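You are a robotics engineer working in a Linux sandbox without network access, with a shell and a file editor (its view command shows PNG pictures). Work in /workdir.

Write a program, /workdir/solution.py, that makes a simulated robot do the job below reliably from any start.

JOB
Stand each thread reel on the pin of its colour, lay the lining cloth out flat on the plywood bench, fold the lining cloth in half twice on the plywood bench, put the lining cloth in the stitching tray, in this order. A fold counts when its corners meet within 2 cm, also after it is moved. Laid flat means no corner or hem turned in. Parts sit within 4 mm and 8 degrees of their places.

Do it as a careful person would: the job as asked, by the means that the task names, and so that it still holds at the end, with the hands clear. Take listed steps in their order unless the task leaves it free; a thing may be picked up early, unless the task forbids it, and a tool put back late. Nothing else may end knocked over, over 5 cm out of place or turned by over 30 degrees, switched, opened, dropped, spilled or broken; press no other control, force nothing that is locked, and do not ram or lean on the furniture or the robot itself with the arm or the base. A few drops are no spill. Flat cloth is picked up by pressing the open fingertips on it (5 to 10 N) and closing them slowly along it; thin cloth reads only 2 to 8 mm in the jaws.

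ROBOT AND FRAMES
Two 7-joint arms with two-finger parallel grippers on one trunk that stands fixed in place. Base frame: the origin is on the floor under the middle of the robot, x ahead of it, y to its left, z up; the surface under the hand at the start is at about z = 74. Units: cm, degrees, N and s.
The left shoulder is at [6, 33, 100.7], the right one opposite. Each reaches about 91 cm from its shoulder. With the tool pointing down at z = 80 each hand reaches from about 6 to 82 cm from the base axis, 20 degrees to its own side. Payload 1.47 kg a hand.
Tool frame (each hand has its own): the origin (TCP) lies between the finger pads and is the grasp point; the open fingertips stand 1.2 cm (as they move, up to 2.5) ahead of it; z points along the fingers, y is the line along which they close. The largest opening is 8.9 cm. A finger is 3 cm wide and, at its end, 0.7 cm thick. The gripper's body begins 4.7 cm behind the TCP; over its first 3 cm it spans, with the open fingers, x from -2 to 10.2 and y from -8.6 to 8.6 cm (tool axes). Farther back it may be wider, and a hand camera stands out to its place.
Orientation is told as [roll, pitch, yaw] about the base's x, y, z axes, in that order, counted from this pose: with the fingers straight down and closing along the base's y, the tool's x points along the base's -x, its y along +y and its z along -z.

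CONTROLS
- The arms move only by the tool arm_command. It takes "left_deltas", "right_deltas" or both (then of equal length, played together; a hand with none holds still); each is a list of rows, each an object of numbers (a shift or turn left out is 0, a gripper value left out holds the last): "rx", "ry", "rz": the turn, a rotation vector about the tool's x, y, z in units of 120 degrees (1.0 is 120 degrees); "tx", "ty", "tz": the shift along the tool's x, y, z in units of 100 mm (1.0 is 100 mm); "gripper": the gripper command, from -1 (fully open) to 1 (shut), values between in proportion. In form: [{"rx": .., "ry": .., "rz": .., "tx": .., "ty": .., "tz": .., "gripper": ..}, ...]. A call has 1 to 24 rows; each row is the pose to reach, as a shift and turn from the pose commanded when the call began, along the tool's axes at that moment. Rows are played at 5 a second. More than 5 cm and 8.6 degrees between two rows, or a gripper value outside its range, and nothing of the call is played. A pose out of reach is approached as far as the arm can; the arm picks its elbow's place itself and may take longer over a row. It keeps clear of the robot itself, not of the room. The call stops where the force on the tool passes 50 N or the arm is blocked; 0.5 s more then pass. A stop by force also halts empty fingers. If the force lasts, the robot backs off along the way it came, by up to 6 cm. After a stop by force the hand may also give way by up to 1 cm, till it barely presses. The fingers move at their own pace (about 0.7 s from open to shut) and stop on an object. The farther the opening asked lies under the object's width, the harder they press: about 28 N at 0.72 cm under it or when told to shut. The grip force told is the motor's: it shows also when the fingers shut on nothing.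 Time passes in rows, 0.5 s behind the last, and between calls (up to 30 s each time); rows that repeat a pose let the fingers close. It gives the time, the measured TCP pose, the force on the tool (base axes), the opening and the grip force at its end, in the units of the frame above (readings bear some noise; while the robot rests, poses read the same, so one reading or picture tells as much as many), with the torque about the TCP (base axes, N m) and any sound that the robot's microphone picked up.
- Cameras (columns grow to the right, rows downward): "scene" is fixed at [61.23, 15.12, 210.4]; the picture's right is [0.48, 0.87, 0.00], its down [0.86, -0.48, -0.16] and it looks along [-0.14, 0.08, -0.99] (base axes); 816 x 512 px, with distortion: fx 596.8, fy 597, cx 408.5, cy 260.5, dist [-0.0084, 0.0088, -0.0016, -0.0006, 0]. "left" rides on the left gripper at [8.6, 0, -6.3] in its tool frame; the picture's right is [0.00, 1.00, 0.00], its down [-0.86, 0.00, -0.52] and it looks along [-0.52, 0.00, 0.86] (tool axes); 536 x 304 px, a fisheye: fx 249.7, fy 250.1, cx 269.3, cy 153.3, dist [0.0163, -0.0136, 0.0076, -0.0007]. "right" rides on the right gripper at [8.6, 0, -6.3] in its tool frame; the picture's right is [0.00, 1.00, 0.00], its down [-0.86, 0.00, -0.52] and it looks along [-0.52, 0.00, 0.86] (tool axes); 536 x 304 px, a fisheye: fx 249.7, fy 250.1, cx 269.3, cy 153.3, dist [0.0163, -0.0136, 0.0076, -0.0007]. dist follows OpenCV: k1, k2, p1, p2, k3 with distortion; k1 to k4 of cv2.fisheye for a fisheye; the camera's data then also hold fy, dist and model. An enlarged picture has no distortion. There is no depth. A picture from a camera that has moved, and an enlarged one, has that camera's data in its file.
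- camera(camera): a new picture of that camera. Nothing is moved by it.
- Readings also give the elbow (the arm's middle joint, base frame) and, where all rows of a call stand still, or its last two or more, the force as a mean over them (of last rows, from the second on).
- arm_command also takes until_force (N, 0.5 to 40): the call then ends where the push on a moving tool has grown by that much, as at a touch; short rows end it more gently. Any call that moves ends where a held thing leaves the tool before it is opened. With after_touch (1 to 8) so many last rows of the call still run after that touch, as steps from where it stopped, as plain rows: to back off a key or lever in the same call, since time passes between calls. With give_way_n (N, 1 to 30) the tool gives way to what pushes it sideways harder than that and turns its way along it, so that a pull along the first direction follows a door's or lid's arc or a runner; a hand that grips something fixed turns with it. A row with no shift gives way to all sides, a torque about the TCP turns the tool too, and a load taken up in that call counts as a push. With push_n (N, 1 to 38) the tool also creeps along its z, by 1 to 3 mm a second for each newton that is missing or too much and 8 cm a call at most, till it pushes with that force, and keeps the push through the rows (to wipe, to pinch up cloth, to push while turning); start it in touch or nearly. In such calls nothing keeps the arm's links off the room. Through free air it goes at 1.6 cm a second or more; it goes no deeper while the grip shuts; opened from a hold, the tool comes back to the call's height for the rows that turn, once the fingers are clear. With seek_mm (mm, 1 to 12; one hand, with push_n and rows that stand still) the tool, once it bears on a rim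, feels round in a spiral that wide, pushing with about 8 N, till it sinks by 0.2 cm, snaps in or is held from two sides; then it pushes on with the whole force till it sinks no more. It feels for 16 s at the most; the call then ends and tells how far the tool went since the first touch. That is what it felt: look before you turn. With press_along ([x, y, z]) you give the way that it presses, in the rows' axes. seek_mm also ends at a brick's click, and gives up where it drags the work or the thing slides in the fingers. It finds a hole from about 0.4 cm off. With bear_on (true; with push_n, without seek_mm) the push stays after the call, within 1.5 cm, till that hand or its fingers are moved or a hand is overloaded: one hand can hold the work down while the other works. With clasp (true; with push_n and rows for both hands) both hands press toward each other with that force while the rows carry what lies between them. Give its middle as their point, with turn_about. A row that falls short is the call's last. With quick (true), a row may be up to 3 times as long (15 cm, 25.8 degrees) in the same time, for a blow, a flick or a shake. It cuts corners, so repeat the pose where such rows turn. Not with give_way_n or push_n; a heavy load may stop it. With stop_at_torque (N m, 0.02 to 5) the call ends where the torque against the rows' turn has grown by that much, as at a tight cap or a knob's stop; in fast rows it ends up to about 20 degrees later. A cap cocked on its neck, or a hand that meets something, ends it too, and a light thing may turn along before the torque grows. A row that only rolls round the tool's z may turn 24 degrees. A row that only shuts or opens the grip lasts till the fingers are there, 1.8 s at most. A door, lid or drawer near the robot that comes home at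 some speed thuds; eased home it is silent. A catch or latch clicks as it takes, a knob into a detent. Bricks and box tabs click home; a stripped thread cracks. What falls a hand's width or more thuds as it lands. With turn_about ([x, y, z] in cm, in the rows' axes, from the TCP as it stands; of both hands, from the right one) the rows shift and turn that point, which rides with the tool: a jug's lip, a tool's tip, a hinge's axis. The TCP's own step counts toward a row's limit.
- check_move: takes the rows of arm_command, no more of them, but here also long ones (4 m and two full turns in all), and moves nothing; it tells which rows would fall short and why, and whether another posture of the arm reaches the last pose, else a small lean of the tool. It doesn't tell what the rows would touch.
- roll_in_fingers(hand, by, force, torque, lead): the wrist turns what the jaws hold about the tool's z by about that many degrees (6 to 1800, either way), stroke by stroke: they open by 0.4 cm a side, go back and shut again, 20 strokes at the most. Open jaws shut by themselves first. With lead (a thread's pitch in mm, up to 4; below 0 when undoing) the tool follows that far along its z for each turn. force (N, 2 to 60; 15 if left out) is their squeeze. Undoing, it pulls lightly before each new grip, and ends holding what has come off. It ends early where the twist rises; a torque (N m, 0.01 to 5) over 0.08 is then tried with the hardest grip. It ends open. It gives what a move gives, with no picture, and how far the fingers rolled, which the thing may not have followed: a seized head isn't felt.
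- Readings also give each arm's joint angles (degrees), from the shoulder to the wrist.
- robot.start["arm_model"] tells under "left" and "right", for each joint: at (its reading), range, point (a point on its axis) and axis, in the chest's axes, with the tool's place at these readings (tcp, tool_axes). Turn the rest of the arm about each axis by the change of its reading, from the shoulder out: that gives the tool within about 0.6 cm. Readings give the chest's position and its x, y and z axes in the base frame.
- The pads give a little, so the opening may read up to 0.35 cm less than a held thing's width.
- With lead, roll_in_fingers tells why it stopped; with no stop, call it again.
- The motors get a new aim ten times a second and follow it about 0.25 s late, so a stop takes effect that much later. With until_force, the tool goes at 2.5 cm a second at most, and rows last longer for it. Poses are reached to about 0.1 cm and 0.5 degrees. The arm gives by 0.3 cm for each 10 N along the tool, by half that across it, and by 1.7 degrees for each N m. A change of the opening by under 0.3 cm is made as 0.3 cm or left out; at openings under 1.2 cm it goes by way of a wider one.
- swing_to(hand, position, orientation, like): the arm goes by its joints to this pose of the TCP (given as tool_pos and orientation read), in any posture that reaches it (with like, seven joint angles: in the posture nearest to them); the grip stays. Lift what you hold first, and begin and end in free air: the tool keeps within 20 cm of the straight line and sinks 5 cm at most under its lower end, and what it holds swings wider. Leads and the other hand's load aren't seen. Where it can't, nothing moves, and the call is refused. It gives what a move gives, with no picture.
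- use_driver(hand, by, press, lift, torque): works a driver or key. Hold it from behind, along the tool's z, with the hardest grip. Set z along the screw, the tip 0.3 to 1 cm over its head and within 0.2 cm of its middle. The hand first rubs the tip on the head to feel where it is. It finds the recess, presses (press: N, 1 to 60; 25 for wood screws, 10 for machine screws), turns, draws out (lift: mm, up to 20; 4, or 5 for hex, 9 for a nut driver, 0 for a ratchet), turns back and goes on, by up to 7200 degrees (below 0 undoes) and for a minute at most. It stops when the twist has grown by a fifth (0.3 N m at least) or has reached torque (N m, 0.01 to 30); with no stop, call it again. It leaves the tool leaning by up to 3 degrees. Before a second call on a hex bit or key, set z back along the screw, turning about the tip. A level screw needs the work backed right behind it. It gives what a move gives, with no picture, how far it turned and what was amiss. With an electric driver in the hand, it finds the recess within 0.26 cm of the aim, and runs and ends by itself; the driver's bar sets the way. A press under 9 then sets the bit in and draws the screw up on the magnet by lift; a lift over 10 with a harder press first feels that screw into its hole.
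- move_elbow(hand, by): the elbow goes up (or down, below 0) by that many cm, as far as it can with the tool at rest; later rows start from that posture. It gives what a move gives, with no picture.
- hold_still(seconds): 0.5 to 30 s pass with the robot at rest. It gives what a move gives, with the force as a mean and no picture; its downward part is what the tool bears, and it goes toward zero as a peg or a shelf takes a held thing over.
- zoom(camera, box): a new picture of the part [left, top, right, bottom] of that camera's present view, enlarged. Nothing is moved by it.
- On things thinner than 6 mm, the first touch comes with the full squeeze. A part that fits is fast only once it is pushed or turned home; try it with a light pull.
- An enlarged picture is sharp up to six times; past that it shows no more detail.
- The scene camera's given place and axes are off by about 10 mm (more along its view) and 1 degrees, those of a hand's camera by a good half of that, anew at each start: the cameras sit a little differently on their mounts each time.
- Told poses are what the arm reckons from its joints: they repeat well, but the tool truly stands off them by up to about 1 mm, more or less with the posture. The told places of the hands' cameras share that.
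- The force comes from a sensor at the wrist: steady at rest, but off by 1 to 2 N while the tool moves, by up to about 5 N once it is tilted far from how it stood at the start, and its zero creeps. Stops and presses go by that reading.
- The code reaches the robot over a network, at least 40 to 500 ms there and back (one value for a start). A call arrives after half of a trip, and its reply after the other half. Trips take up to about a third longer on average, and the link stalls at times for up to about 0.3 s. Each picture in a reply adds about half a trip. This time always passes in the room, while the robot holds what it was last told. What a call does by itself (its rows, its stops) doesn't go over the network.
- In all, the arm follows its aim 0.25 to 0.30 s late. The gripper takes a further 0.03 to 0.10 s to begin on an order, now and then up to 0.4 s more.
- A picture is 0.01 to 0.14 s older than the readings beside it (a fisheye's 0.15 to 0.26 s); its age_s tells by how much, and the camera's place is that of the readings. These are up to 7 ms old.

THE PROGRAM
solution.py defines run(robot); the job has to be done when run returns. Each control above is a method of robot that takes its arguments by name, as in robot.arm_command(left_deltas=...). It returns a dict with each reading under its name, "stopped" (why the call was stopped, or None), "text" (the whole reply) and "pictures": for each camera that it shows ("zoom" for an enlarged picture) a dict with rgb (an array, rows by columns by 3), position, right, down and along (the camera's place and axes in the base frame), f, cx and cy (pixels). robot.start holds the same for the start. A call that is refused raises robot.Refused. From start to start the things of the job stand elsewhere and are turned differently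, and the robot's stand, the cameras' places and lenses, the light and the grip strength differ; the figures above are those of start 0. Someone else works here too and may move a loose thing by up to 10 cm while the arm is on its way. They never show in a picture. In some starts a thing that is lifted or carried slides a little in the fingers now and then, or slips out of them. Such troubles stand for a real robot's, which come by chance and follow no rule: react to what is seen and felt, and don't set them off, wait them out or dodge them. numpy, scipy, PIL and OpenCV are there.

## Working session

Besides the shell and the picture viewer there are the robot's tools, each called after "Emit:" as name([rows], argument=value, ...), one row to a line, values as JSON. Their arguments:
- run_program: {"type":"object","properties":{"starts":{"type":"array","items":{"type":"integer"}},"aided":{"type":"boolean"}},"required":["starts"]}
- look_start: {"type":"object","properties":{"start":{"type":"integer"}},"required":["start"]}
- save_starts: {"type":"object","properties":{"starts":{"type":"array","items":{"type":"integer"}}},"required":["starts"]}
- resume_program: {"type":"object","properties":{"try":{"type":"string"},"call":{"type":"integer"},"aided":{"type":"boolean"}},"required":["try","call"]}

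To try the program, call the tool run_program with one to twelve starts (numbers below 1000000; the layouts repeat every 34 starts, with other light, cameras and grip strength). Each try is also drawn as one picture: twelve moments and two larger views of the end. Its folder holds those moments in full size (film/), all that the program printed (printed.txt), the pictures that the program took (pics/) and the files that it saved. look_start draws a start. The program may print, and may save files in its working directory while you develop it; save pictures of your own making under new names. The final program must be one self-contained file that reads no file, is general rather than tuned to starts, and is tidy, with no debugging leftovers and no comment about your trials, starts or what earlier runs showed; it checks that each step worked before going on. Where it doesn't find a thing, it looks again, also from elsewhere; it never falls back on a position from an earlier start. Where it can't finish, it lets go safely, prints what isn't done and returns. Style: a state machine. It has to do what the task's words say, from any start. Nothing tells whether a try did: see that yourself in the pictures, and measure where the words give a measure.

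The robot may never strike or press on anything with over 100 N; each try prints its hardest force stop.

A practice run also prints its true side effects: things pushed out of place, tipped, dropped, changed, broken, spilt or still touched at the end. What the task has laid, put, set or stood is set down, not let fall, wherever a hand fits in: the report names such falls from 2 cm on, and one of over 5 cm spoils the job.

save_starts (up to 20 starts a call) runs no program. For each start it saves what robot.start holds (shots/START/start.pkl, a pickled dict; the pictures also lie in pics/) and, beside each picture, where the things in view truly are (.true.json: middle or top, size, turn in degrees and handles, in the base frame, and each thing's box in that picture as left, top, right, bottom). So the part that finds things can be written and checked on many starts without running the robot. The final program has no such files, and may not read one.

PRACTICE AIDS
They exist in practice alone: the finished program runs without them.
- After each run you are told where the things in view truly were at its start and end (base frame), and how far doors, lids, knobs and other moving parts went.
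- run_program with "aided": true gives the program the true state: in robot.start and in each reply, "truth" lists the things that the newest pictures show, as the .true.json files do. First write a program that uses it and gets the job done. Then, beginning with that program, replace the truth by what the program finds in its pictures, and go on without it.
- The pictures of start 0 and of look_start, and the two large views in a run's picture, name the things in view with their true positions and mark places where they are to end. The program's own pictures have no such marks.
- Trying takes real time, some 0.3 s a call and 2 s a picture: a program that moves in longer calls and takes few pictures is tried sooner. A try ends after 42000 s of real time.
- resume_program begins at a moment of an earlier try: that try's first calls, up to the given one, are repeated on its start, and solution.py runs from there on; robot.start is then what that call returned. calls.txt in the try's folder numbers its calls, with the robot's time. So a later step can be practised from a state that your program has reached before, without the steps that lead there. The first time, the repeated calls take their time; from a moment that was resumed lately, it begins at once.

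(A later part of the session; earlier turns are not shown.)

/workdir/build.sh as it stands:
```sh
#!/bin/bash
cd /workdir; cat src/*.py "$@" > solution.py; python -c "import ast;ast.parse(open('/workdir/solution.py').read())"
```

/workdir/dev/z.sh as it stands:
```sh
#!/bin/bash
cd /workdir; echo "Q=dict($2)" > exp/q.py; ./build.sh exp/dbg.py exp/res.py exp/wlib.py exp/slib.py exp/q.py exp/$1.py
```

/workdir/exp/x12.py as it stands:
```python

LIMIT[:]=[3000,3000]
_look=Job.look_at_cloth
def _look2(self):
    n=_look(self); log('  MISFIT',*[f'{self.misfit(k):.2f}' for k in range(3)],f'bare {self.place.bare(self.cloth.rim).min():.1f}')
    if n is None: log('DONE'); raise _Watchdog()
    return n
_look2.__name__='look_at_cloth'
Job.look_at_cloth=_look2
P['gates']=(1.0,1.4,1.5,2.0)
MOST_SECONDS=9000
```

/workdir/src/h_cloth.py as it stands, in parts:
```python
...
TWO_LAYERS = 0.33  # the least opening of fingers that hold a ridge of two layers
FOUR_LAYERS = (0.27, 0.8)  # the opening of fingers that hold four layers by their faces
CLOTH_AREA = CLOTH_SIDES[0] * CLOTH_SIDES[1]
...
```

```bash
cd /workdir; sed -n 420,792p src/h_cloth.py
```

```text
            self.pinch({hand: (replace(pinch, spot=pinch.spot + 2.0 * unit(self.cloth.rim.mean(0) - pinch.spot)), turn)
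                        for hand, (pinch, turn) in missed.items()})
        if len(self.holding) < (len(routes) if area > 0.33 * CLOTH_AREA else 1):
            raise Setback("the lining cloth is not in the fingers")
        body.move(*legs(routes, 2))
        for route in routes:
            body.raise_elbow(route.hand)
        if len(self.holding) == 2:
            spare = (np.hypot(*CLOTH_SIDES) - 6.0 - length(routes[0].keys[-1].tips - routes[1].keys[-1].tips)) / 2
            body.attempt({route.hand: route.keys[-1].shifted([0.0, SIDE[route.hand] * spare]) for route in routes}, until_force=2.5)
        return self.lay_cloth

    def lay_options(self, frame, width, away, drags):
        """For each holding hand, the ways to trail the cloth out in a frame, away from the robot or
        toward it. Without drags it is draped over the bench's edge."""
        hem = width + 2 * CORNER_INSET
        span = CLOTH_SIDES[int(hem < np.mean(CLOTH_SIDES))]
        back, hang = frame.axes[0] * (-1 if away else 1), span - 2.3 + 4.0 * (hem < 32.0)
        options = {}
        for hand in self.holding:
            arm, here = self.body.arm[hand], self.body.pose(hand)
            goal = frame.place([span - 3.0 if away else 3.0, SIDE[hand] * width / 2])
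            options[hand] = []
            runs = trail(hang, *drags) if drags else drape(hang, (self.place.corner[0] - goal[0]) / back[0])
            runs += [(4.0, P["height"] + 1.5), (0.0, P["height"])]
            for lean, aside in itertools.product((0, 14, -14, 28, -28, 42, -42, 56), (0, 20, -20)):
                turn = Pose(here.pos, here.heading + frame.yaw, tuple(lean * way(arm.outward(goal)) + aside * frame.axes[1]))
                options[hand].append((abs(lean) + abs(aside), [here, here, *self.trailing(hand, goal, back, turn, runs, 0.0, 6.0)]))
        return options

    def lay_cloth(self):
        """Lowers the hanging cloth while drawing it along, so that the side that was up stays up. One
        of two hems hangs free over the bench's front edge, where it falls open. If no way is known,
        the arms follow the plainest as well as they can."""
        body = self.body
        self.note_holds()
        if not self.holding:
            return self.recover_cloth
        for hand in set(HANDS) - set(self.holding):
            self.place.park(hand)
        held = length(body.pose("left").tips - body.pose("right").tips) - P["slack"] if len(self.holding) == 2 else 0.0
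        hem = np.clip(held + 2 * CORNER_INSET, *CLOTH_SIDES)
        backward = sum(way(bearing(pinch.sweep) + body.pose(hand).heading - turn.heading)[0] for hand, (pinch, turn) in self.holding.items()) < 0
        frames = self.places_to_lay(hem)
        widths = sorted({min(held, side + 1.0 - 2 * CORNER_INSET) for side in CLOTH_SIDES}, reverse=True)
        ways = [(frame, widths[0], backward, None if backward else (6.0, 3.0)) for ahead in ((4.0, 6.0) if backward else (-2.0, -1.0, 0.0))
                if held > 29.0 and (backward or self.lifted_area > 0.6 * CLOTH_AREA) for frame in self.places_to_lay(hem, [ahead], (-4, 0, 4))[:2]]
        ways += [(frame, width, away, drags) for width in widths for away in (backward, not backward) for frame in frames[:6]
                 for drags in ((6.0, 3.0), (4.0, 0.0))]
        routes = first_of(self.cloth_routes(self.lay_options(*how), onward=True) for how in ways)
        if not routes:
            plainest = self.lay_options(frames[0], widths[-1], False, (4.0, 0.0))
            routes = [Route(hand, options[0][1], None, 0.0, 0.0) for hand, options in plainest.items()]
        self.trailed = self.trail_down(legs(routes, 2, -3), 16.0)
        self.holding, self.touch_up = {}, self.pat_corners
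        body.move({"open": {route.hand: 6.0 for route in routes}, "wait": 0.6})
        body.move(*legs(routes, -3))
        return self.look_at_cloth

    def draw_back(self):
        """Presses on the far corners and slides the cloth back onto the bench: a hem that has hung free trails out flat."""
        corners, sides = self.cloth.corners, self.cloth.sides
        k = int(np.argmax(side_middles(corners)[:, 0]))
        along = unit(corners[k - 3] - corners[k])
        outward = -across(along)
        span = CLOTH_SIDES[int(sides[k] < np.mean(CLOTH_SIDES))]
        slide = (self.place.corner[0] + 4.0 - (corners[[k, k - 3]] - span * outward)[:, 0].min()) * unit(outward + way(0.0))

        spots = [corner + 4.5 * inward - 3.0 * outward for corner, inward in zip(corners[[k - 3, k]], (-along, along))]
        options = {hand: self.pinch_options(hand, [Pinch(spot, sweep, 0.0, 7.0) for sweep in (along, outward)], outward, sliding(slide))
                   for hand, spot in zip(HANDS, spots)}
        routes = self.cloth_routes(options) or cheapest(
            self.either_hand(Pinch(np.mean(spots, 0) - inset * outward, along, 8.0), sliding(slide)) for inset in (0.0, 5.0))
        if not routes:
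            return self.lift_cloth
        self.slide(routes)
        return self.look_at_cloth

    def pat(self, spots, sweep, ground=BENCH_Z):
        """A pinch leaves creases that make a hem stand up; light pats with shut fingers take them out."""
        pats = [Pinch(spot, sweep, 0.0, 7.0, most_tilt=28.0) for spot in spots]
        for route in self.either_hand(pats[0], patting(pats)):
            hand, turn = route.hand, route.note[1]
            self.approach([route])
            aims, heights = self.press({hand: route.note}, {hand: 0.0}, ground)
            high, low, near = ground + 0.1 * 2 ** self.folds + np.array([1.9, 0.5, 0.0])
            track = [(pat.pose(turn, 0.0, z), None) for pat in pats for z in (high, low, near, heights[hand], heights[hand], low, high)]
            self.body.check(self.body.play({hand: track[4:]}, aims))
            self.body.move(*legs([route], -1))

    def pat_corners(self):
        corners = self.cloth.corners
        for k in np.argsort(corners[:, 1]):
            ways = unit(corners[[k - 1, k - 3]] - corners[k])
            self.pat(corners[k] + np.dot(CORNER_PATS, ways), unit(ways.sum(0)))
        return self.look_at_cloth

    def pat_ends(self):
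        """The same for the loose ends of the folded cloth, from their middle to the corners."""
        corners = self.cloth.corners
        end, inward = side_of(corners, int(np.argmin(side_middles(corners) @ self.toward_fold)))
        self.pat(end + np.dot(END_PATS, [across(inward) * np.sign(across(inward) @ self.trailed), inward]), inward)
        return self.look_at_cloth

    def pat_in_tray(self):
        """The same for the corners by which it was carried."""
        corners = self.cloth.corners
        k = int(np.argmin(length(corners - self.routes[1].keys[-5].tips[:2])))
        ways = sorted(unit(corners[[k - 1, k - 3]] - corners[k]), key=lambda along: along @ self.trailed)
        self.pat(corners[k] + np.dot(GRIP_PATS, ways), ways[1], TRAY_FLOOR_Z)
        return self.look_at_cloth

    # Folding it.

    def middle_line(self, heading):
        """The ends of the cloth's middle line that runs some way, and half the size that it has when folded there."""
        middles, sides = side_middles(self.cloth.corners), self.cloth.sides
        k = int(np.argmin(middles @ heading))
        return middles[[k, k - 2]], np.array([length(middles[k] - middles[k - 2]) / 2, (sides[k] + sides[k - 2]) / 8])

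    def places_for_fold(self, half, landing, yaws, cost):
        """The best frames for the folded cloth. A frame's x runs along the fold and its y toward the
        hems, behind which there has to be room for their landing. The way to the front edge has to be
        free, and there has to be room for fingers at the ends."""
        place = self.place
        frames = [Frame(place.corner + [ahead, aside], yaw) for ahead in np.arange(11.3, 36.0, 1.0)
                  for aside in np.arange(45.0, 100.0) for yaw in yaws]
        shape = filling(-half - [0.0, 3.0], half + [0.0, landing])
        points = np.array([frame.place(shape) for frame in frames])
        lane = [np.minimum(points[:, ::4], place.corner + [ahead, BENCH_WIDTH]) for ahead in (4.0, 10.0, 16.0)]
        free = place.bare(np.hstack([points, *lane])).min(1)
        frames = list(itertools.compress(frames, free > -2.0))
        ends = [place.bare(frame.place(rectangle((-half[0], -3.5), (half[0], 1.5))), 1.2).min() for frame in frames]
        costs = 8 * np.maximum(2.2 - free[free > -2.0], 0) + 8 * np.maximum(np.subtract(3.2, ends), 0) + [cost(frame) for frame in frames]
        return [frames[k] for k in distinct(frames, costs, 12)]

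    def hang_routes(self, pinches, frame, half, draped):
        """Routes for both hands to take two pinches, hang the cloth up by them and lay it down in a frame."""
        middle, back, plans = np.mean([pinch.spot for pinch in pinches], 0), frame.axes[1], []
        bite = pinches[0].opening / 2
        hang, goal = 2 * half[1] - bite + 0.5, frame.centre - (half[1] - bite) * back
        for pair in (pinches, pinches[::-1]):
            lie = bearing(pair[0].spot - pair[1].spot)
            swing = wrap(frame.yaw % 180 - lie) if draped else wrap(2 * (frame.yaw - lie)) / 2
            if abs(swing) > 130.0:
                continue
            options = {}
            for hand, pinch in zip(HANDS, pair):
                end = Frame(goal, swing).place(pinch.spot - middle)
                runs = drape(hang, (self.place.corner[0] - end[0]) / back[0]) if draped else trail(hang, *P["drags"])
                runs += [(P["drags"][1] + 3.0, 3.4), (0.0, 0.5)]
                midway = Frame((middle + goal + 12.0 * back) / 2, swing / 2).place(pinch.spot - middle)

                def onward(hand, pinch, turn, end=end, runs=runs, midway=midway, swing=swing):
                    up = [self.body.arm[hand].reaching(at(point, BENCH_Z + hang + 2.0), tool.heading, tool.lean)
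                          for point, tool in ((pinch.spot, turn), (midway, turn.turned(swing / 2, turn.pos)))[:1 + (abs(swing) > 45.0)]]
                    for lean in (20.0, 10.0):
                        yield 20.0 - lean, up + self.trailing(hand, end, back, turn.turned(swing, turn.pos), runs, lean, 3.5)

                options[hand] = self.pinch_options(hand, [pinch], pinch.spot - middle, onward)
            plans.append(self.cloth_routes(options))
        return cheapest(plans)

    def fold_once(self):
        """Hung up by the ends of its middle line, the cloth falls into halves. This fold runs across
        the bench; if possible the hems are drawn up over its front edge."""
        ends, half = self.middle_line(way(90.0))
        line = unit(ends[1] - ends[0])
        pinches = [Pinch(end + side * CORNER_INSET * line + P["stagger"] / 2 * across(line), across(line), 5.0) for end, side in zip(ends, (1, -1))]

        def cost(frame):
            return 2 * frame.centre[0] + abs(frame.centre[1]) / 2 + abs(wrap(2 * frame.yaw - 180.0)) / 4

        routes = first_of(self.hang_routes(pinches, frame, half, draped)
                          for draped, landing, yaws in ((True, -0.5, range(74, 107, 8)), (False, 9.0, (-90, 90)))
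                          for frame in self.places_for_fold(half, landing, yaws, cost))
        self.tries["pinches"] += 1
        if not routes or self.tries["pinches"] > 3:
            return self.lift_cloth
        if not self.take(routes) or max(map(self.body.opening, HANDS)) > 0.8:
            self.spread({route.hand: route.note for route in routes})
            return self.look_at_cloth
        self.folds, self.tries["pinches"] = 1, 0
        self.trailed = self.trail_down(legs(routes, 2, -3), 10.0)
        self.release(3.5, *legs(routes, -4))
        return self.look_at_cloth

    def over_routes(self, corners, k):
        """Routes for a hand to sweep up both layers at the middle of a strip's end and lay them on its other end."""
        (end, inward), (other_end, back) = side_of(corners, k), side_of(corners, k - 2)
        spot, goal = end + P["odepth"] * inward, other_end + (P["odepth"] - P["oshort"]) * back
        ahead = unit(goal - spot)

        def onward(hand, pinch, turn):
            up = [turn.touching(at(pinch.spot + run * ahead, BENCH_Z + z)) for run, z in ((0.5, 2.5), (8.0, 10.0))]
            turn = turn.turned(wrap(bearing(-back) - bearing(inward)), turn.pos)
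            for cost, last in endings(turn, at(goal, BENCH_Z + 0.7), ahead, ((30, 6), (15, 6), (30, 3), (15, 3), (0, 3), (0, 0))):
                yield cost, [*up, turn.touching(at(goal - 12.0 * ahead, BENCH_Z + 10.0)), *last, last[-1].at_height(TRAVEL_Z)]

        return first_of(self.either_hand(Pinch(spot, inward, P["odepth"] + gap, P["oforce"], True, P["ostep"], 16.0), onward, 3.0) for gap in (1.5, 0.7))

    def outlook(self, routes):
        """The price of routes for the second fold, together with that of the way on to the tray."""
        corners, sweep = self.cloth.corners, routes[0].note[0].sweep
        behind = np.maximum((corners.mean(0) - corners) @ sweep, 0.0)
        way_on = self.way_to_tray(Packet(corners + behind[:, None] * sweep, -sweep), CARRIES[:3])
        return total_price(routes) + (3 * way_on[0] if way_on else 400.0)

    def fold_again(self):
        """One end of the strip is laid on the other. If only the top layer comes up, the other end is tried."""
        corners, sides = self.cloth.corners, self.cloth.sides
        short = int(np.argmin(sides[:2] + sides[2:]))
        plans = sorted(filter(None, (self.over_routes(corners, k) for k in (short, short + 2))), key=self.outlook)
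        if not plans or self.tries["pinches"] > 3:
            return self.lift_cloth
        route, = routes = plans[self.tries["pinches"] % len(plans)]
        self.tries["pinches"] += 1
        if not self.take(routes) or self.body.opening(route.hand) < TWO_LAYERS:
            self.spread({route.hand: route.note})
            return self.look_at_cloth
        self.folds, self.tries["pinches"], self.toward_fold = 2, 0, -route.note[0].sweep
        self.touch_up = self.pat_ends
        up, *over, down = legs(routes, 2, -4)
        self.body.move({**up, "speed": 6.0}, *over, speed=12.0)
        self.body.move(down, until_force=TOUCH)
        self.release(3.0, *legs(routes, -5))
        return self.look_at_cloth

    # Putting it away.

    def push_routes(self, packet, shift):
        """Routes for a hand to push the folded cloth by one end of its first fold, about in line with
        its middle, with the fingers apart if there is room."""
        corners, toward_fold = packet.corners, packet.toward_fold
        k = int(np.argmin(side_middles(corners) @ toward_fold * np.sign(shift @ toward_fold)))
        side, inward = side_of(corners, k)
        slant, half, wide = shift / (shift @ inward), length(side - corners[k]), 0.5 + min(self.cloth.unevenness, 1.2)
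        in_line = (side - corners.mean(0)) @ inward * slant @ across(inward)

        def routes(opening, sweep, front, gap, aside):
            room = half - 2.0 - 0.4 * opening
            spot = side + np.clip(aside, -room, room) * across(inward) - gap * slant - front * inward
            return self.either_hand(Pinch(spot, sweep, opening, 4.0, most_tilt=16.0), sliding(shift + gap * slant))

        return routes(8.0, across(inward), 1.5, wide, in_line) or first_of(
            routes(0.0, inward, FINGER_THICKNESS, gap, aside) for aside in (0.4 * in_line, 0.0, in_line) for gap in (wide, 0.1))

    def scoop_for(self, packet, cant=0.0):
        """The scoop for the folded cloth's near side, at the loose corners, which it keeps together."""
        middle, inward, width, span = packet.near_side
        edge, aside = self.place.corner[0], -(width / 2 - SCOOP_INSET) * np.sign(across(inward) @ packet.toward_fold) * across(inward)
        overhang = (edge - (middle + aside)[0] - 1.5 * abs(inward[1])) / inward[0]
        opening = (min(overhang + 0.7, edge - STAND_FRONT - 1.9) + SCOOP_BRINK) * way(cant)[0]
        return Scoop(middle + aside + (overhang + SCOOP_BRINK) * inward, inward, opening, 5.0, most_tilt=28.0,
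                     cant=cant, overhang=overhang, aside=aside, span=span)

    def push_plans(self, packet):
        """The cost, the first and the whole shift of ways to push the folded cloth till a little of it
        overhangs the bench's front edge, the easiest first. It arches up unless it is pushed nearly
        along its first fold, so it goes aslant, best by its loose ends, or zigzag."""
        place, scoop = self.place, self.scoop_for(packet)
        inward, aside, short = scoop.sweep, -unit(scoop.aside), OVERHANG[1] - scoop.overhang
        rim = np.linspace(packet.corners, np.roll(packet.corners, 1, 0), 10).reshape(-1, 2)
        plans = {0: (0.0, np.zeros(2), np.zeros(2))} if OVERHANG[0] < scoop.overhang < OVERHANG[2] else {}
        for there, back in list(itertools.product(range(0, 33, 2), range(0, 29, 2)))[1:]:
            ahead = short + (there - back) * aside[0] / inward[0]
            slant = ahead / (there + back)
            first, whole = (there or -back) * aside - (there or back) * slant * inward, (there - back) * aside - ahead * inward
            cost = 150 * max(abs(slant) - P["slant"], 0.0) + 0.2 * (there + back) + 15 * (back > 0)
            if abs(slant) < 0.6 and cost < plans.get(there - back, [np.inf])[0]:
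                lane = rim[:, None] + [first / 2, first, (first + whole) / 2, whole]
                if place.bare(np.maximum(lane, place.corner + [1.0, 0.0])).min() > min(place.bare(rim).min(), 0.0) - 0.5:
                    plans[there - back] = cost, first, whole
        return sorted(plans.values(), key=lambda plan: plan[0])

    def way_to_tray(self, packet, carries):
        """The cost of the easiest way, the routes for its first push, if any, and those from the edge to the tray."""
        known, plans = {}, self.push_plans(packet)
        ways = sorted(((12.0 * rank + plan[0], *plan[1:], *carry) for rank, carry in enumerate(carries) for plan in plans), key=lambda way: way[0])
        for cost, first, whole, cant, carry in ways:
            key = tuple(first)
            if first.any() and key not in known:
                known[key] = self.push_routes(packet, first + (0.3 if first @ packet.toward_fold > 0 else 1.0) * unit(first))
            if known.get(key, True):
                routes = self.routes_to_tray(self.scoop_for(replace(packet, corners=packet.corners + whole), cant), carry, known)
                if routes:
                    return cost, known.get(key), routes
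        return None

    def push_to_edge(self):
        """Pushes the folded cloth toward a place at the edge from which a hand can take it to the tray."""
        self.tries["pushes"] += 1
        way_on = self.tries["pushes"] < 12 and self.way_to_tray(Packet(self.cloth.corners, self.toward_fold), CARRIES)
        if not way_on:
            return self.lift_cloth
        _, pushes, self.routes = way_on
        if not pushes:
            return self.put_in_tray
        self.slide(pushes)
        return self.look_at_cloth

    def tray_route(self, lift, flip, tilt, lean):
        """The route on which a hand that has lifted the folded cloth draws it in over the tray's rim."""
        tray, arm, (scoop, turn), options = self.place.tray, self.body.arm[lift.hand], lift.note, []
        hang = scoop.hang
        stops = (hang + 7.0, hang + 7.0, 1.0), (hang + 7.0, hang + 2.0, 1.0), (hang - 1.0, hang - 2.0, 1.0), (hang / 2 - 1.0, hang / 2 + 0.5, 0.8)
        for quarter, shift in itertools.product(range(4), (0.0, 1.0, -1.0)):
            back = way(tray.yaw + 90 * quarter)
            room = TRAY_BAY_HALF[1 - quarter % 2] - length(scoop.aside) - SCOOP_INSET - 1.5
            side = tray.place(TRAY_BAY) + (TRAY_BAY_HALF[quarter % 2] - 2.2 - scoop.span + SCOOP_DEPTH) * back + shift * room * across(back)
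            swing = bearing(back) - bearing(scoop.sweep) + flip
            end, outward = Frame(side, swing).place(scoop.aside), way(arm.outward(side))
            last = turn.turned(swing, turn.pos).leaning(lean * outward)
            down = scoop.hanging(arm, last, end, swing, flip, tilt, stops)
            winding = arm.unwound(down[0]).heading - down[0].heading
            for cost, poses in endings(last, at(end, TRAY_FLOOR_Z + 1.0), -back, ((15, 3), (0, 3), (0, 0))):
                keys = [*down, *poses, poses[-1].shifted(-16.0 * outward).at_height(TRAVEL_Z)]
                options.append((cost / 2 + 10 * abs(shift), [key.turned(winding, key.pos) for key in keys]))
        return next(iter(self.cloth_routes({lift.hand: options}, 3.0)), None)

    def routes_to_tray(self, scoop, carries, known):
        """Routes for a hand to scoop the folded cloth up and to lay it in the tray; known keeps the latter."""
        def onward(hand, _, turn):
            shut = scoop.risen(turn, 0.0)
            for tilt in (30.0, 0.0):
                stops = (0.0, 3.0, 0.0), (1.0, 5.0, 0.3), (9.0, scoop.hang - 7.0, 1.0), (12.0, scoop.hang + 7.0, 1.0)
                yield 15.0 - tilt / 2, [shut, *scoop.hanging(self.body.arm[hand], turn, shut.tips[:2], 0.0, 0.0, tilt, stops)]

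        lifts = [route for hand in HANDS for route in self.body.routes(hand, self.pinch_options(hand, [scoop], way(0.0), onward), scoop.opening,
                                                                       self.place.blocks(), self.place.parking(OTHER[hand]).postures)]
        for carry, lift in itertools.product(carries, sorted((lift for lift in lifts if lift.room > 0), key=lambda lift: lift.price)):
            turn = lift.note[1]
            key = carry, lift.hand, round(wrap(turn.heading - bearing(scoop.sweep))), round(way(turn.heading) @ turn.lean)
            if key not in known:
                known[key] = self.tray_route(lift, *carry)
            if known[key]:
                return lift, known[key]
        return None

    def put_in_tray(self):
        """The opening tells whether the fingers have all four layers; if not, they leave them where they were."""
        body, (lift, lay) = self.body, self.routes
        hand, (scoop, turn) = lift.hand, lift.note
        if self.take([lift]):
            for leg in legs([lift], 3, 5):
                if FOUR_LAYERS[0] < body.opening(hand) < FOUR_LAYERS[1]:
                    body.move(leg, speed=8.0)
            if FOUR_LAYERS[0] < body.opening(hand) < FOUR_LAYERS[1]:
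                body.move(*legs([lift], 5), speed=12.0)
                body.travel(lay, self.place.overall(BENCH_Z + scoop.hang))
                self.trail_down(legs([lay], 1, -4), 9.0)
                self.trailed, self.touch_up = unit((lay.keys[-6].tips - lay.keys[-5].tips)[:2]), self.pat_in_tray
                self.release(3.0, *legs([lay], -5))
                return self.look_at_cloth
            body.move(*legs([lift], 2, 3), speed=6.0)
        opened = scoop.risen(turn, 5.0)
        self.release(5.0, {hand: body.pose(hand)}, {hand: opened}, {hand: opened.at_height(TRAVEL_Z)})
        return self.look_at_cloth

    def recover_cloth(self):
        """After a setback: a hanging cloth is laid down, a low one let go; then hands up and another look."""
        body = self.body
        self.note_holds()
        self.tries["hanging"] += 1
        if any(body.pose(hand).pos[2] > TRAVEL_Z for hand in self.holding) and self.tries["hanging"] % 3:
            return self.lay_cloth
        if self.holding:
            body.attempt({hand: body.pose(hand).at_height(BENCH_Z + 4.0) for hand in self.holding}, until_force=8)
        body.move({"open": dict.fromkeys(HANDS, PINCH_OPENING), "wait": 0.6})
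        self.holding = {}
        for hand in HANDS:
            body.withdraw(hand, TRAVEL_Z, self.place.blocks())
        return self.look_at_cloth
```

```bash
cd /workdir; cat src/z_main.py; cat exp/dbg.py
```

```text
# ---------------------------------------------------------------- the state machine

MOST_STATES, MOST_SETBACKS, MOST_SECONDS = 400, 40, 3000.0
CLOTH_STEPS = ("laid out flat", "folded once", "folded twice", "in the stitching tray")


class Job(ReelStates, ClothStates):
    """Each state does one step, checks it and returns the next state. A setback leads to the
    fallback state of the present part of the job."""

    def __init__(self, robot):
        self.body = Body(robot)
        self.place = Workplace(self.body)
        self.fallback = self.survey
        self.tries = Counter()
        self.colour = self.hand = self.tilt = self.spot = self.lying = None
        self.last_seen = at(self.place.corner + [25.0, 95.0], BENCH_Z)
        self.gripping, self.barred = False, []
        self.cloth = self.touch_up = self.toward_fold = self.routes = None
        self.holding = {}
        self.folds = self.cloth_steps = self.lifted_area = 0
        self.trailed = way(0.0)

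    def run(self):
        state = self.survey
        for _ in range(MOST_STATES):
            if not state or self.tries["setbacks"] > MOST_SETBACKS or self.body.readings["time_s"] > MOST_SECONDS:
                break
            try:
                state = self.enter(state)
            except (Setback, self.body.robot.Refused):
                self.tries["setbacks"] += 1
                state = self.fallback
        if state:
            self.give_up()
        for colour in set(COLOURS) - self.place.seated:
            print(f"Not done: the {colour} reel is not on its pin.")
        for step in CLOTH_STEPS[self.cloth_steps:]:
            print(f"Not done: the lining cloth is not {step}.")

    def enter(self, state):
        return state()

    def give_up(self):
        """Sets down what a hand holds and takes both hands up."""
        body = self.body
        holders = [self.hand] if self.gripping else list(self.holding)
        with suppress(Setback, body.robot.Refused):
            if holders:
                body.attempt({hand: body.pose(hand).at_height(BENCH_Z + 3.5) for hand in holders}, until_force=3)
            body.attempt({"open": dict.fromkeys(HANDS, PINCH_OPENING), "wait": 0.8})
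            for hand in HANDS:
                body.withdraw(hand, TRAVEL_Z, self.place.furniture())


def run(robot):
    Job(robot).run()


import time as _time, json as _json, traceback as _tb
np.set_printoptions(precision=2,suppress=True,linewidth=200)
_t0=_time.time()
_log=open('log.txt','w')
_n=[0]
LIMIT=[3300,900]
class _Watchdog(BaseException): pass
_states=[0]; _cloth=[0]
def log(*a,**k): print(*a,file=_log,flush=True,**k)
def truth(b,name): return [t for t in b.readings.get('truth',[]) if t['name']==name]
def cloth_truth(b):
    c=truth(b,'lining cloth')
    return c[0] if c else None
_jl=open('joints.jsonl','w')
_call=Body.call
def _logged(self,control,**a):
    if _time.time()-_t0>LIMIT[0] or _n[0]>LIMIT[1]:
        log('WATCHDOG'); raise _Watchdog()
    _n[0]+=1; before={h:self.joints(h) for h in HANDS}
    try: r=_call(self,control,**a)
    except self.robot.Refused as e:
        log(f'  #{_n[0]} REFUSED',e); raise
    _jl.write(_json.dumps({'n':_n[0],'control':control,'args':a,**{k:v for k,v in r.items() if k not in('pictures',)}})+'\n'); _jl.flush()
    if control in('camera','zoom'):
        log(f"  #{_n[0]} {control} {a['camera']}")
        for p in r['pictures'].values(): p['n']=_n[0]
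        return r
    s=f"  #{_n[0]} [{r.get('time_s',0):.1f}s real {_time.time()-_t0:.0f} cpu {_time.process_time():.0f}] {control[:5]} { {k:v for k,v in a.items() if isinstance(v,(int,float))} or ''}"
    for h in HANDS:
        if h+'_deltas' in a or a.get('hand')==h:
            p=self.pose(h); s+=f" {h[0].upper()} {p.pos} h{p.heading:.0f} l{np.round(p.lean)} w{self.opening(h)} F{self.force(h)} T{np.round(np.array(r[h+'_wrist_torque'])@p.axes,2)}"
            if 'like' in a: s+=f" dq {np.abs(self.joints(h)-before[h]).max():.0f} off {np.abs(self.joints(h)-a['like']).max():.1f}"
    log(s)
    ex=[l for l in r['text'].split('\n') if not l.startswith(('left_','right_','chest','time_s','left joints','right joints','taken','stops so far','hardest'))]
    if ex: log('       ',' '.join(ex)[:260])
    c=cloth_truth(self)
    if c and _cloth[0] and control=='arm_command': log('      C',' '.join(','.join(map(str,p)) for p in c['own_corners']),c['lies_open'],c['top_z'])
    return r
Body.call=_logged
_enter=Job.enter
def _entered(self,state):
    _states[0]+=1
    if _states[0]>600 or _time.time()-_t0>LIMIT[0]:
        log('WATCHDOG'); raise _Watchdog()
    log('STATE',state.__name__,*([self.colour,self.hand,self.tilt,self.spot] if 'reel' in state.__name__ else []))
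    try: nxt=_enter(self,state)
    except (Setback,self.body.robot.Refused) as e:
        log('SETBACK',e); raise
    except Exception:
        log('CRASH',_tb.format_exc()); raise
    if state.__name__=='begin_cloth': _cloth[0]=1
    if state.__name__=='look_at_cloth':
        o=self.cloth; c=cloth_truth(self.body)
        log(f'  LOOK #{_n[0]} area {o.area:.0f} sides {o.sides} uneven {o.unevenness:.1f} folds {self.cloth_steps-1 if self.cloth_steps else None} stuck {self.tries["stuck"]}',c and (c['lies_open'],c['own_corners']))
    if state.__name__ in('survey','begin_cloth'):
        p=self.place
        for c in p.cameras.values(): log('CAM',c.name,c.error)
        log('PLACE',p.corner,p.tray,p.board,p.standing)
        _json.dump({'cams':{c.name:[c.error.tolist(),c.wood.tolist()] for c in p.cameras.values()},'corner':p.corner.tolist(),'tray':[*p.tray.centre,p.tray.yaw],'board':p.board and [*p.board.centre,p.board.yaw]},open('calib.json','w'))
    if state.__name__=='find_reel': log('  LYING',self.lying,self.place.standing.get(self.colour))
    if self.body.readings.get('truth') and 'reel' in state.__name__ and state.__name__ not in('choose_reel','plan_reel'):
        log('  TRUTH',[(*t['centre'],t['tilt']) for t in truth(self.body,'thread reel')])
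    return nxt
Job.enter=_entered
_pinch=Job.pinch
def _pinched(self,grips):
    _pinch(self,grips)
    for h,(p,t) in grips.items(): log(f'  PINCH {h} spot {p.spot} in {bearing(p.sweep):.0f} ridge {not p.anchored} open {p.opening} F {p.force} h{t.heading:.0f} lean {np.round(t.lean)} -> w {self.body.opening(h)}')
    for h,(p,t) in grips.items():
        c=cloth_truth(self.body)
        if isinstance(p,Scoop) and c:
            q=self.body.pose(h); C=np.array(c['own_corners']); r=(C-q.tips)@q.axes
            log(f'  NOTE jaw over {p.overhang:.1f} S {length(C[:,None]-C).max():.1f} up',-r[:,2].round(1),'x',r[:,0].round(1),'y',r[:,1].round(1))
Job.pinch=_pinched
_trail=Job.trail_down
def _trailed(self,steps,*a):
    h=next(iter(steps[0])); d=steps[-1][h].tips-steps[-5][h].tips
    log(f'  TRAIL hands {len(steps[0])} dir {bearing(d):.0f} run {length(d[:2]):.0f}',*[f'{h} {p.tips} h{p.heading:.0f} l{np.round(p.lean)} hung h{steps[-5][h].heading:.0f} l{np.round(steps[-5][h].lean)}' for h,p in steps[-1].items()])
    return _trail(self,steps,*a)
Job.trail_down=_trailed
_run=run
def run(robot):
    try: _run(robot)
    except _Watchdog: print('WATCHDOG')
```

```bash
cd /workdir; cat exp/u3.py; cat exp/res.py | head -50; cat dev/last.sh; dev/z.sh u3 "steps=6,pat=1"
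```

```text
def _td(self,steps,speed):
    *hung,touch,drag,low,down=steps; b=self.body; h=next(iter(down)); o=OTHER[h]
    log('NOTE route',h,*[f'{s[h].tips} h{s[h].heading:.0f} l{np.round(s[h].lean)}' for s in steps])
    def sn(tag):
        note(self,tag); p=b.pose(h).tips; _add(self.place.look_closer(p+np.array([[x,y,z] for x in(-13,13) for y in(-13,13) for z in(0,-12)])).picture['rgb'],tag); snap(self,h,tag,(68,0,468,300))
    b.move(*hung,{'wait':1.},speed=1.4*speed); sn('hung')
    b.move(touch,drag,speed=speed); sn('drag')
    b.move(low,speed=speed); b.move(down,until_force=TOUCH); sn('down')
if Q.get('film'): Job.trail_down=_td
_pp=Job.pinch
def _pp2(self,g):
    _pp(self,g); snap(self,next(iter(g)),'shut')
Job.pinch=_pp2
def experiment(name,j):
    P['gates']=(1.,2.,3.,3.); P.update(Q); P.update(Q.get(name,{}))
    j.cloth=j.place.cloth_outline(); j.folds=2; j.trailed=way(180.)
    C=CT(j)[:,:2].mean(0); M=side_middles(j.cloth.corners); k=int(np.argmax(M[:,1]))%2; d=unit(M[k]-M[k+2]); j.toward_fold=d*np.sign(d@(M.mean(0)-C))
    nxt=look(j,'start')
    if Q.get('pat'): j.enter(j.pat_ends); nxt=look(j,'pat')
    for n in range(Q.get('steps',9)):
        if nxt is None or nxt==j.lift_cloth: break
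        tag=nxt.__name__; nxt=j.enter(nxt)
        if nxt==j.look_at_cloth: nxt=look(j,tag)

MOMENTS={}
MOMENTS['074_start9:122']={'cams': {'scene': [[-0.21596368973652835, 0.04055866839079676, 0.6812712704215488, -0.2229467222302335, 0.0552974086418969, -0.1062363853677146, 0.0653566537030294], [5.014997959136963, 0.1335315704345703, -0.25928258895874023]], 'left': [[0.09870690356005093, 0.9216045625161126, -0.03303291600039953, 0.15161193917917107, -0.12573934084722244, 0.3318802428645862, 0.2491022734102416], [5.097259044647217, 0.09584808349609375, -0.23841094970703125]], 'right': [[-0.11344922754574518, -0.3581884857477035, -0.9625799193264681, -0.29259338964681575, 0.3102936893722169, -0.6274643839801365, -0.11096712366936703], [5.106330394744873, 0.12088155746459961, -0.2480168342590332]]}, 'corner': [25.0, -62.5], 'tray': [55.601643259671015, -36.00890767462269, 105.53908657446229], 'board': [44.0, 35.5, 177.0], 't': 304.3}
MOMENTS['074_start32:179']={'cams': {'scene': [[0.277321978345881, 0.06489311372100348, -0.18080779937544644, 0.7050039121823751, 0.1612905022180133, 0.3469699459719965, -0.17061666056348562], [4.905487060546875, 0.13815021514892578, -0.299405574798584]], 'left': [[-0.14861234750045538, 0.1692335179842617, -0.11342600818124139, -0.3152805360912884, -0.4632320077690259, 0.8618330546926947, 0.4163827206746871], [4.859783172607422, 0.16589689254760742, -0.293912410736084]], 'right': [[0.19191732174754675, -0.3301173385837855, -1.2743309909535474, -0.008993146244459656, 0.2098118360886102, -0.15986776316375256, 0.0051013087052572785], [4.862411022186279, 0.18739748001098633, -0.3248610496520996]]}, 'corner': [25.0, -42.5], 'tray': [53.11064933909741, -10.409366455192396, 7.413727708055446], 'board': [47.5, 54.5, 3.0], 't': 406.0}
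MOMENTS['074_start5:216']={'cams': {'scene': [[0.07368781446741858, -0.3595487007710693, -0.5987874752417756, 0.11489562728034729, 0.022894358193211426, -0.07769147635853808, -0.3276561250592184], [4.791478633880615, 0.1849222183227539, -0.3395071029663086]], 'left': [[-0.18455007019458078, 0.034282086326187455, 0.12429204040879671, -0.6716565609199654, 0.6509815649521132, 0.4043058800512257, 0.20395851166636664], [4.977148532867432, 0.14864063262939453, -0.32811594009399414]], 'right': [[0.2238312442914681, 0.06205854258006558, -0.4391114333988637, -0.07903568789039558, -0.1873455469640734, 0.6201322386470305, -0.08066795424008477], [4.882306098937988, 0.18610239028930664, -0.3502025604248047]]}, 'corner': [20.0, -57.5], 'tray': [68.58261330176707, -28.12411858908636, 43.97932777467706], 'board': [40.0, 40.5, 3.0], 't': 496.6}
MOMENTS['074_start32:203']={'cams': {'scene': [[0.277321978345881, 0.06489311372100348, -0.18080779937544644, 0.7050039121823751, 0.1612905022180133, 0.3469699459719965, -0.17061666056348562], [4.905487060546875, 0.13815021514892578, -0.299405574798584]], 'left': [[-0.14861234750045538, 0.1692335179842617, -0.11342600818124139, -0.3152805360912884, -0.4632320077690259, 0.8618330546926947, 0.4163827206746871], [4.859783172607422, 0.16589689254760742, -0.293912410736084]], 'right': [[0.19191732174754675, -0.3301173385837855, -1.2743309909535474, -0.008993146244459656, 0.2098118360886102, -0.15986776316375256, 0.0051013087052572785], [4.862411022186279, 0.18739748001098633, -0.3248610496520996]]}, 'corner': [25.0, -42.5], 'tray': [53.11064933909741, -10.409366455192396, 7.413727708055446], 'board': [47.5, 54.5, 3.0], 't': 481.2}
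MOMENTS['084_start9:165']={**MOMENTS['074_start9:122'],'t':400.}
MOMENTS['086_start9:x']={**MOMENTS['074_start9:122'],'t':470.}
class _Proxy:
    def __init__(s,r,start): s._r,s.start=r,start
    def __getattr__(s,k): return getattr(s._r,k)
def resumed(robot):
    st=dict(robot.start); st.update(robot.hold_still(seconds=.5)); pics={}
    for c in('left','right','scene'):
        r=robot.camera(camera=c); pics[c]=r['pictures'][c]
    st['pictures']=pics; st['truth']=r.get('truth',[])
    name=Q.get('m') or min(MOMENTS,key=lambda k:abs(MOMENTS[k]['t']+2-st['time_s'])); M=MOMENTS[name]; log('MOMENT',name,st['time_s'])
    global find_bench,_t0
    _t0=_time.time()
    fb=find_bench; find_bench=lambda v:np.array(M['corner'])
    j=Job(_Proxy(robot,st)); p=j.place; find_bench=fb
    for c,(e,w) in M['cams'].items(): p.cameras[c].error=np.array(e); p.cameras[c].wood=np.array(w,np.float32)
    p.doubt=0.; p.tray=Frame(np.array(M['tray'][:2]),M['tray'][2]); p.board=M['board'] and Frame(np.array(M['board'][:2]),M['board'][2])
    for t in truth(j.body,'stitching tray'):
        if 'centre' in t and length(np.array(t['centre'][:2])-p.tray.centre)>1.5: log('TRAY MOVED',t)
    for c,t in zip(COLOURS,truth(j.body,'thread reel')):
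        if t['centre'][2]>78.5: p.seated=set(COLOURS)
        else: p.standing[c]=np.array(t['centre'])+[0,0,2.8]
    _json.dump({k:v for k,v in M.items() if k!='t'},open('calib.json','w'))
    j.begin_cloth(); _cloth[0]=1
    return name,j
def CT(j): return np.array(cloth_truth(j.body)['own_corners'])
def run(robot):
    try: experiment(*resumed(robot))
    except _Watchdog: print('WATCHDOG')
    except Exception: log('CRASH',_tb.format_exc()); print(_tb.format_exc()[-600:])
#!/bin/bash
cd /workdir; d=$(ls -d runs/* | tail -1); echo $d $(date +%H:%M); grep -E "PINCH|LOOK|SETB|CRASH|Error|NOTE" $d/log.txt | sed -E 's/(uneven \S+ folds \S+).*/\1/' | cut -c1-230 | uniq | tail -${1:-12}; cp $d/sheet.png tmp/a.png
```

Emit:
resume_program(try="084_start9", call=165, aided=true)

```text
start 9: the program ran to its end; ended at 546 s after 64 calls; force stops 0; side effects: none; picture: runs/103_start9/film.png
truly, at the start (base frame, cm): stitching tray middle [55.5, -36.1, 76.7], turned 106.0 degrees; thread reel middle [40.3, 48.7, 76.8], turned 136.0 degrees; thread reel middle [60.4, 38.8, 76.8], turned 157.0 degrees; thread reel middle [43.8, 34.9, 77.7], turned -94.0 degrees; thread reel middle [50.0, 34.4, 77.7], turned -94.0 degrees; thread reel middle [37.8, 26.0, 76.8], turned 85.0 degrees; lining cloth middle [52.6, 5.1, 76.2], its own corners [[56.8, 11.5, 74.1], [63.7, 3.3, 74.8], [47.3, -6.2, 74.1], [41.2, 14.5, 74.1]], 27% lying open; plywood bench top [64.5, -4.3, 74.0], turned -90.0 degrees; stitching tray top [58.9, -35.1, 74.5], turned 106.0 degrees; reel board middle [43.8, 34.9, 74.4], turned -94.0 degrees
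truly, at the end (base frame, cm): stitching tray middle [55.5, -36.1, 76.7], turned 106.0 degrees; thread reel middle [40.3, 48.7, 76.8], turned 136.0 degrees; thread reel middle [60.4, 38.8, 76.8], turned 157.0 degrees; thread reel middle [43.8, 34.9, 77.7], turned -94.0 degrees; thread reel middle [50.0, 34.4, 77.7], turned -94.0 degrees; thread reel middle [58.0, 45.5, 76.8], turned 111.0 degrees; lining cloth middle [57.9, -35.6, 74.8], its own corners [[69.6, -42.1, 75.1], [69.7, -42.9, 74.7], [69.1, -41.9, 75.9], [69.6, -42.7, 75.5]], 26% lying open; plywood bench top [64.5, -4.3, 74.0], turned -90.0 degrees; stitching tray top [58.9, -35.1, 74.5], turned 106.0 degrees; reel board middle [43.8, 34.9, 74.4], turned -94.0 degrees
```

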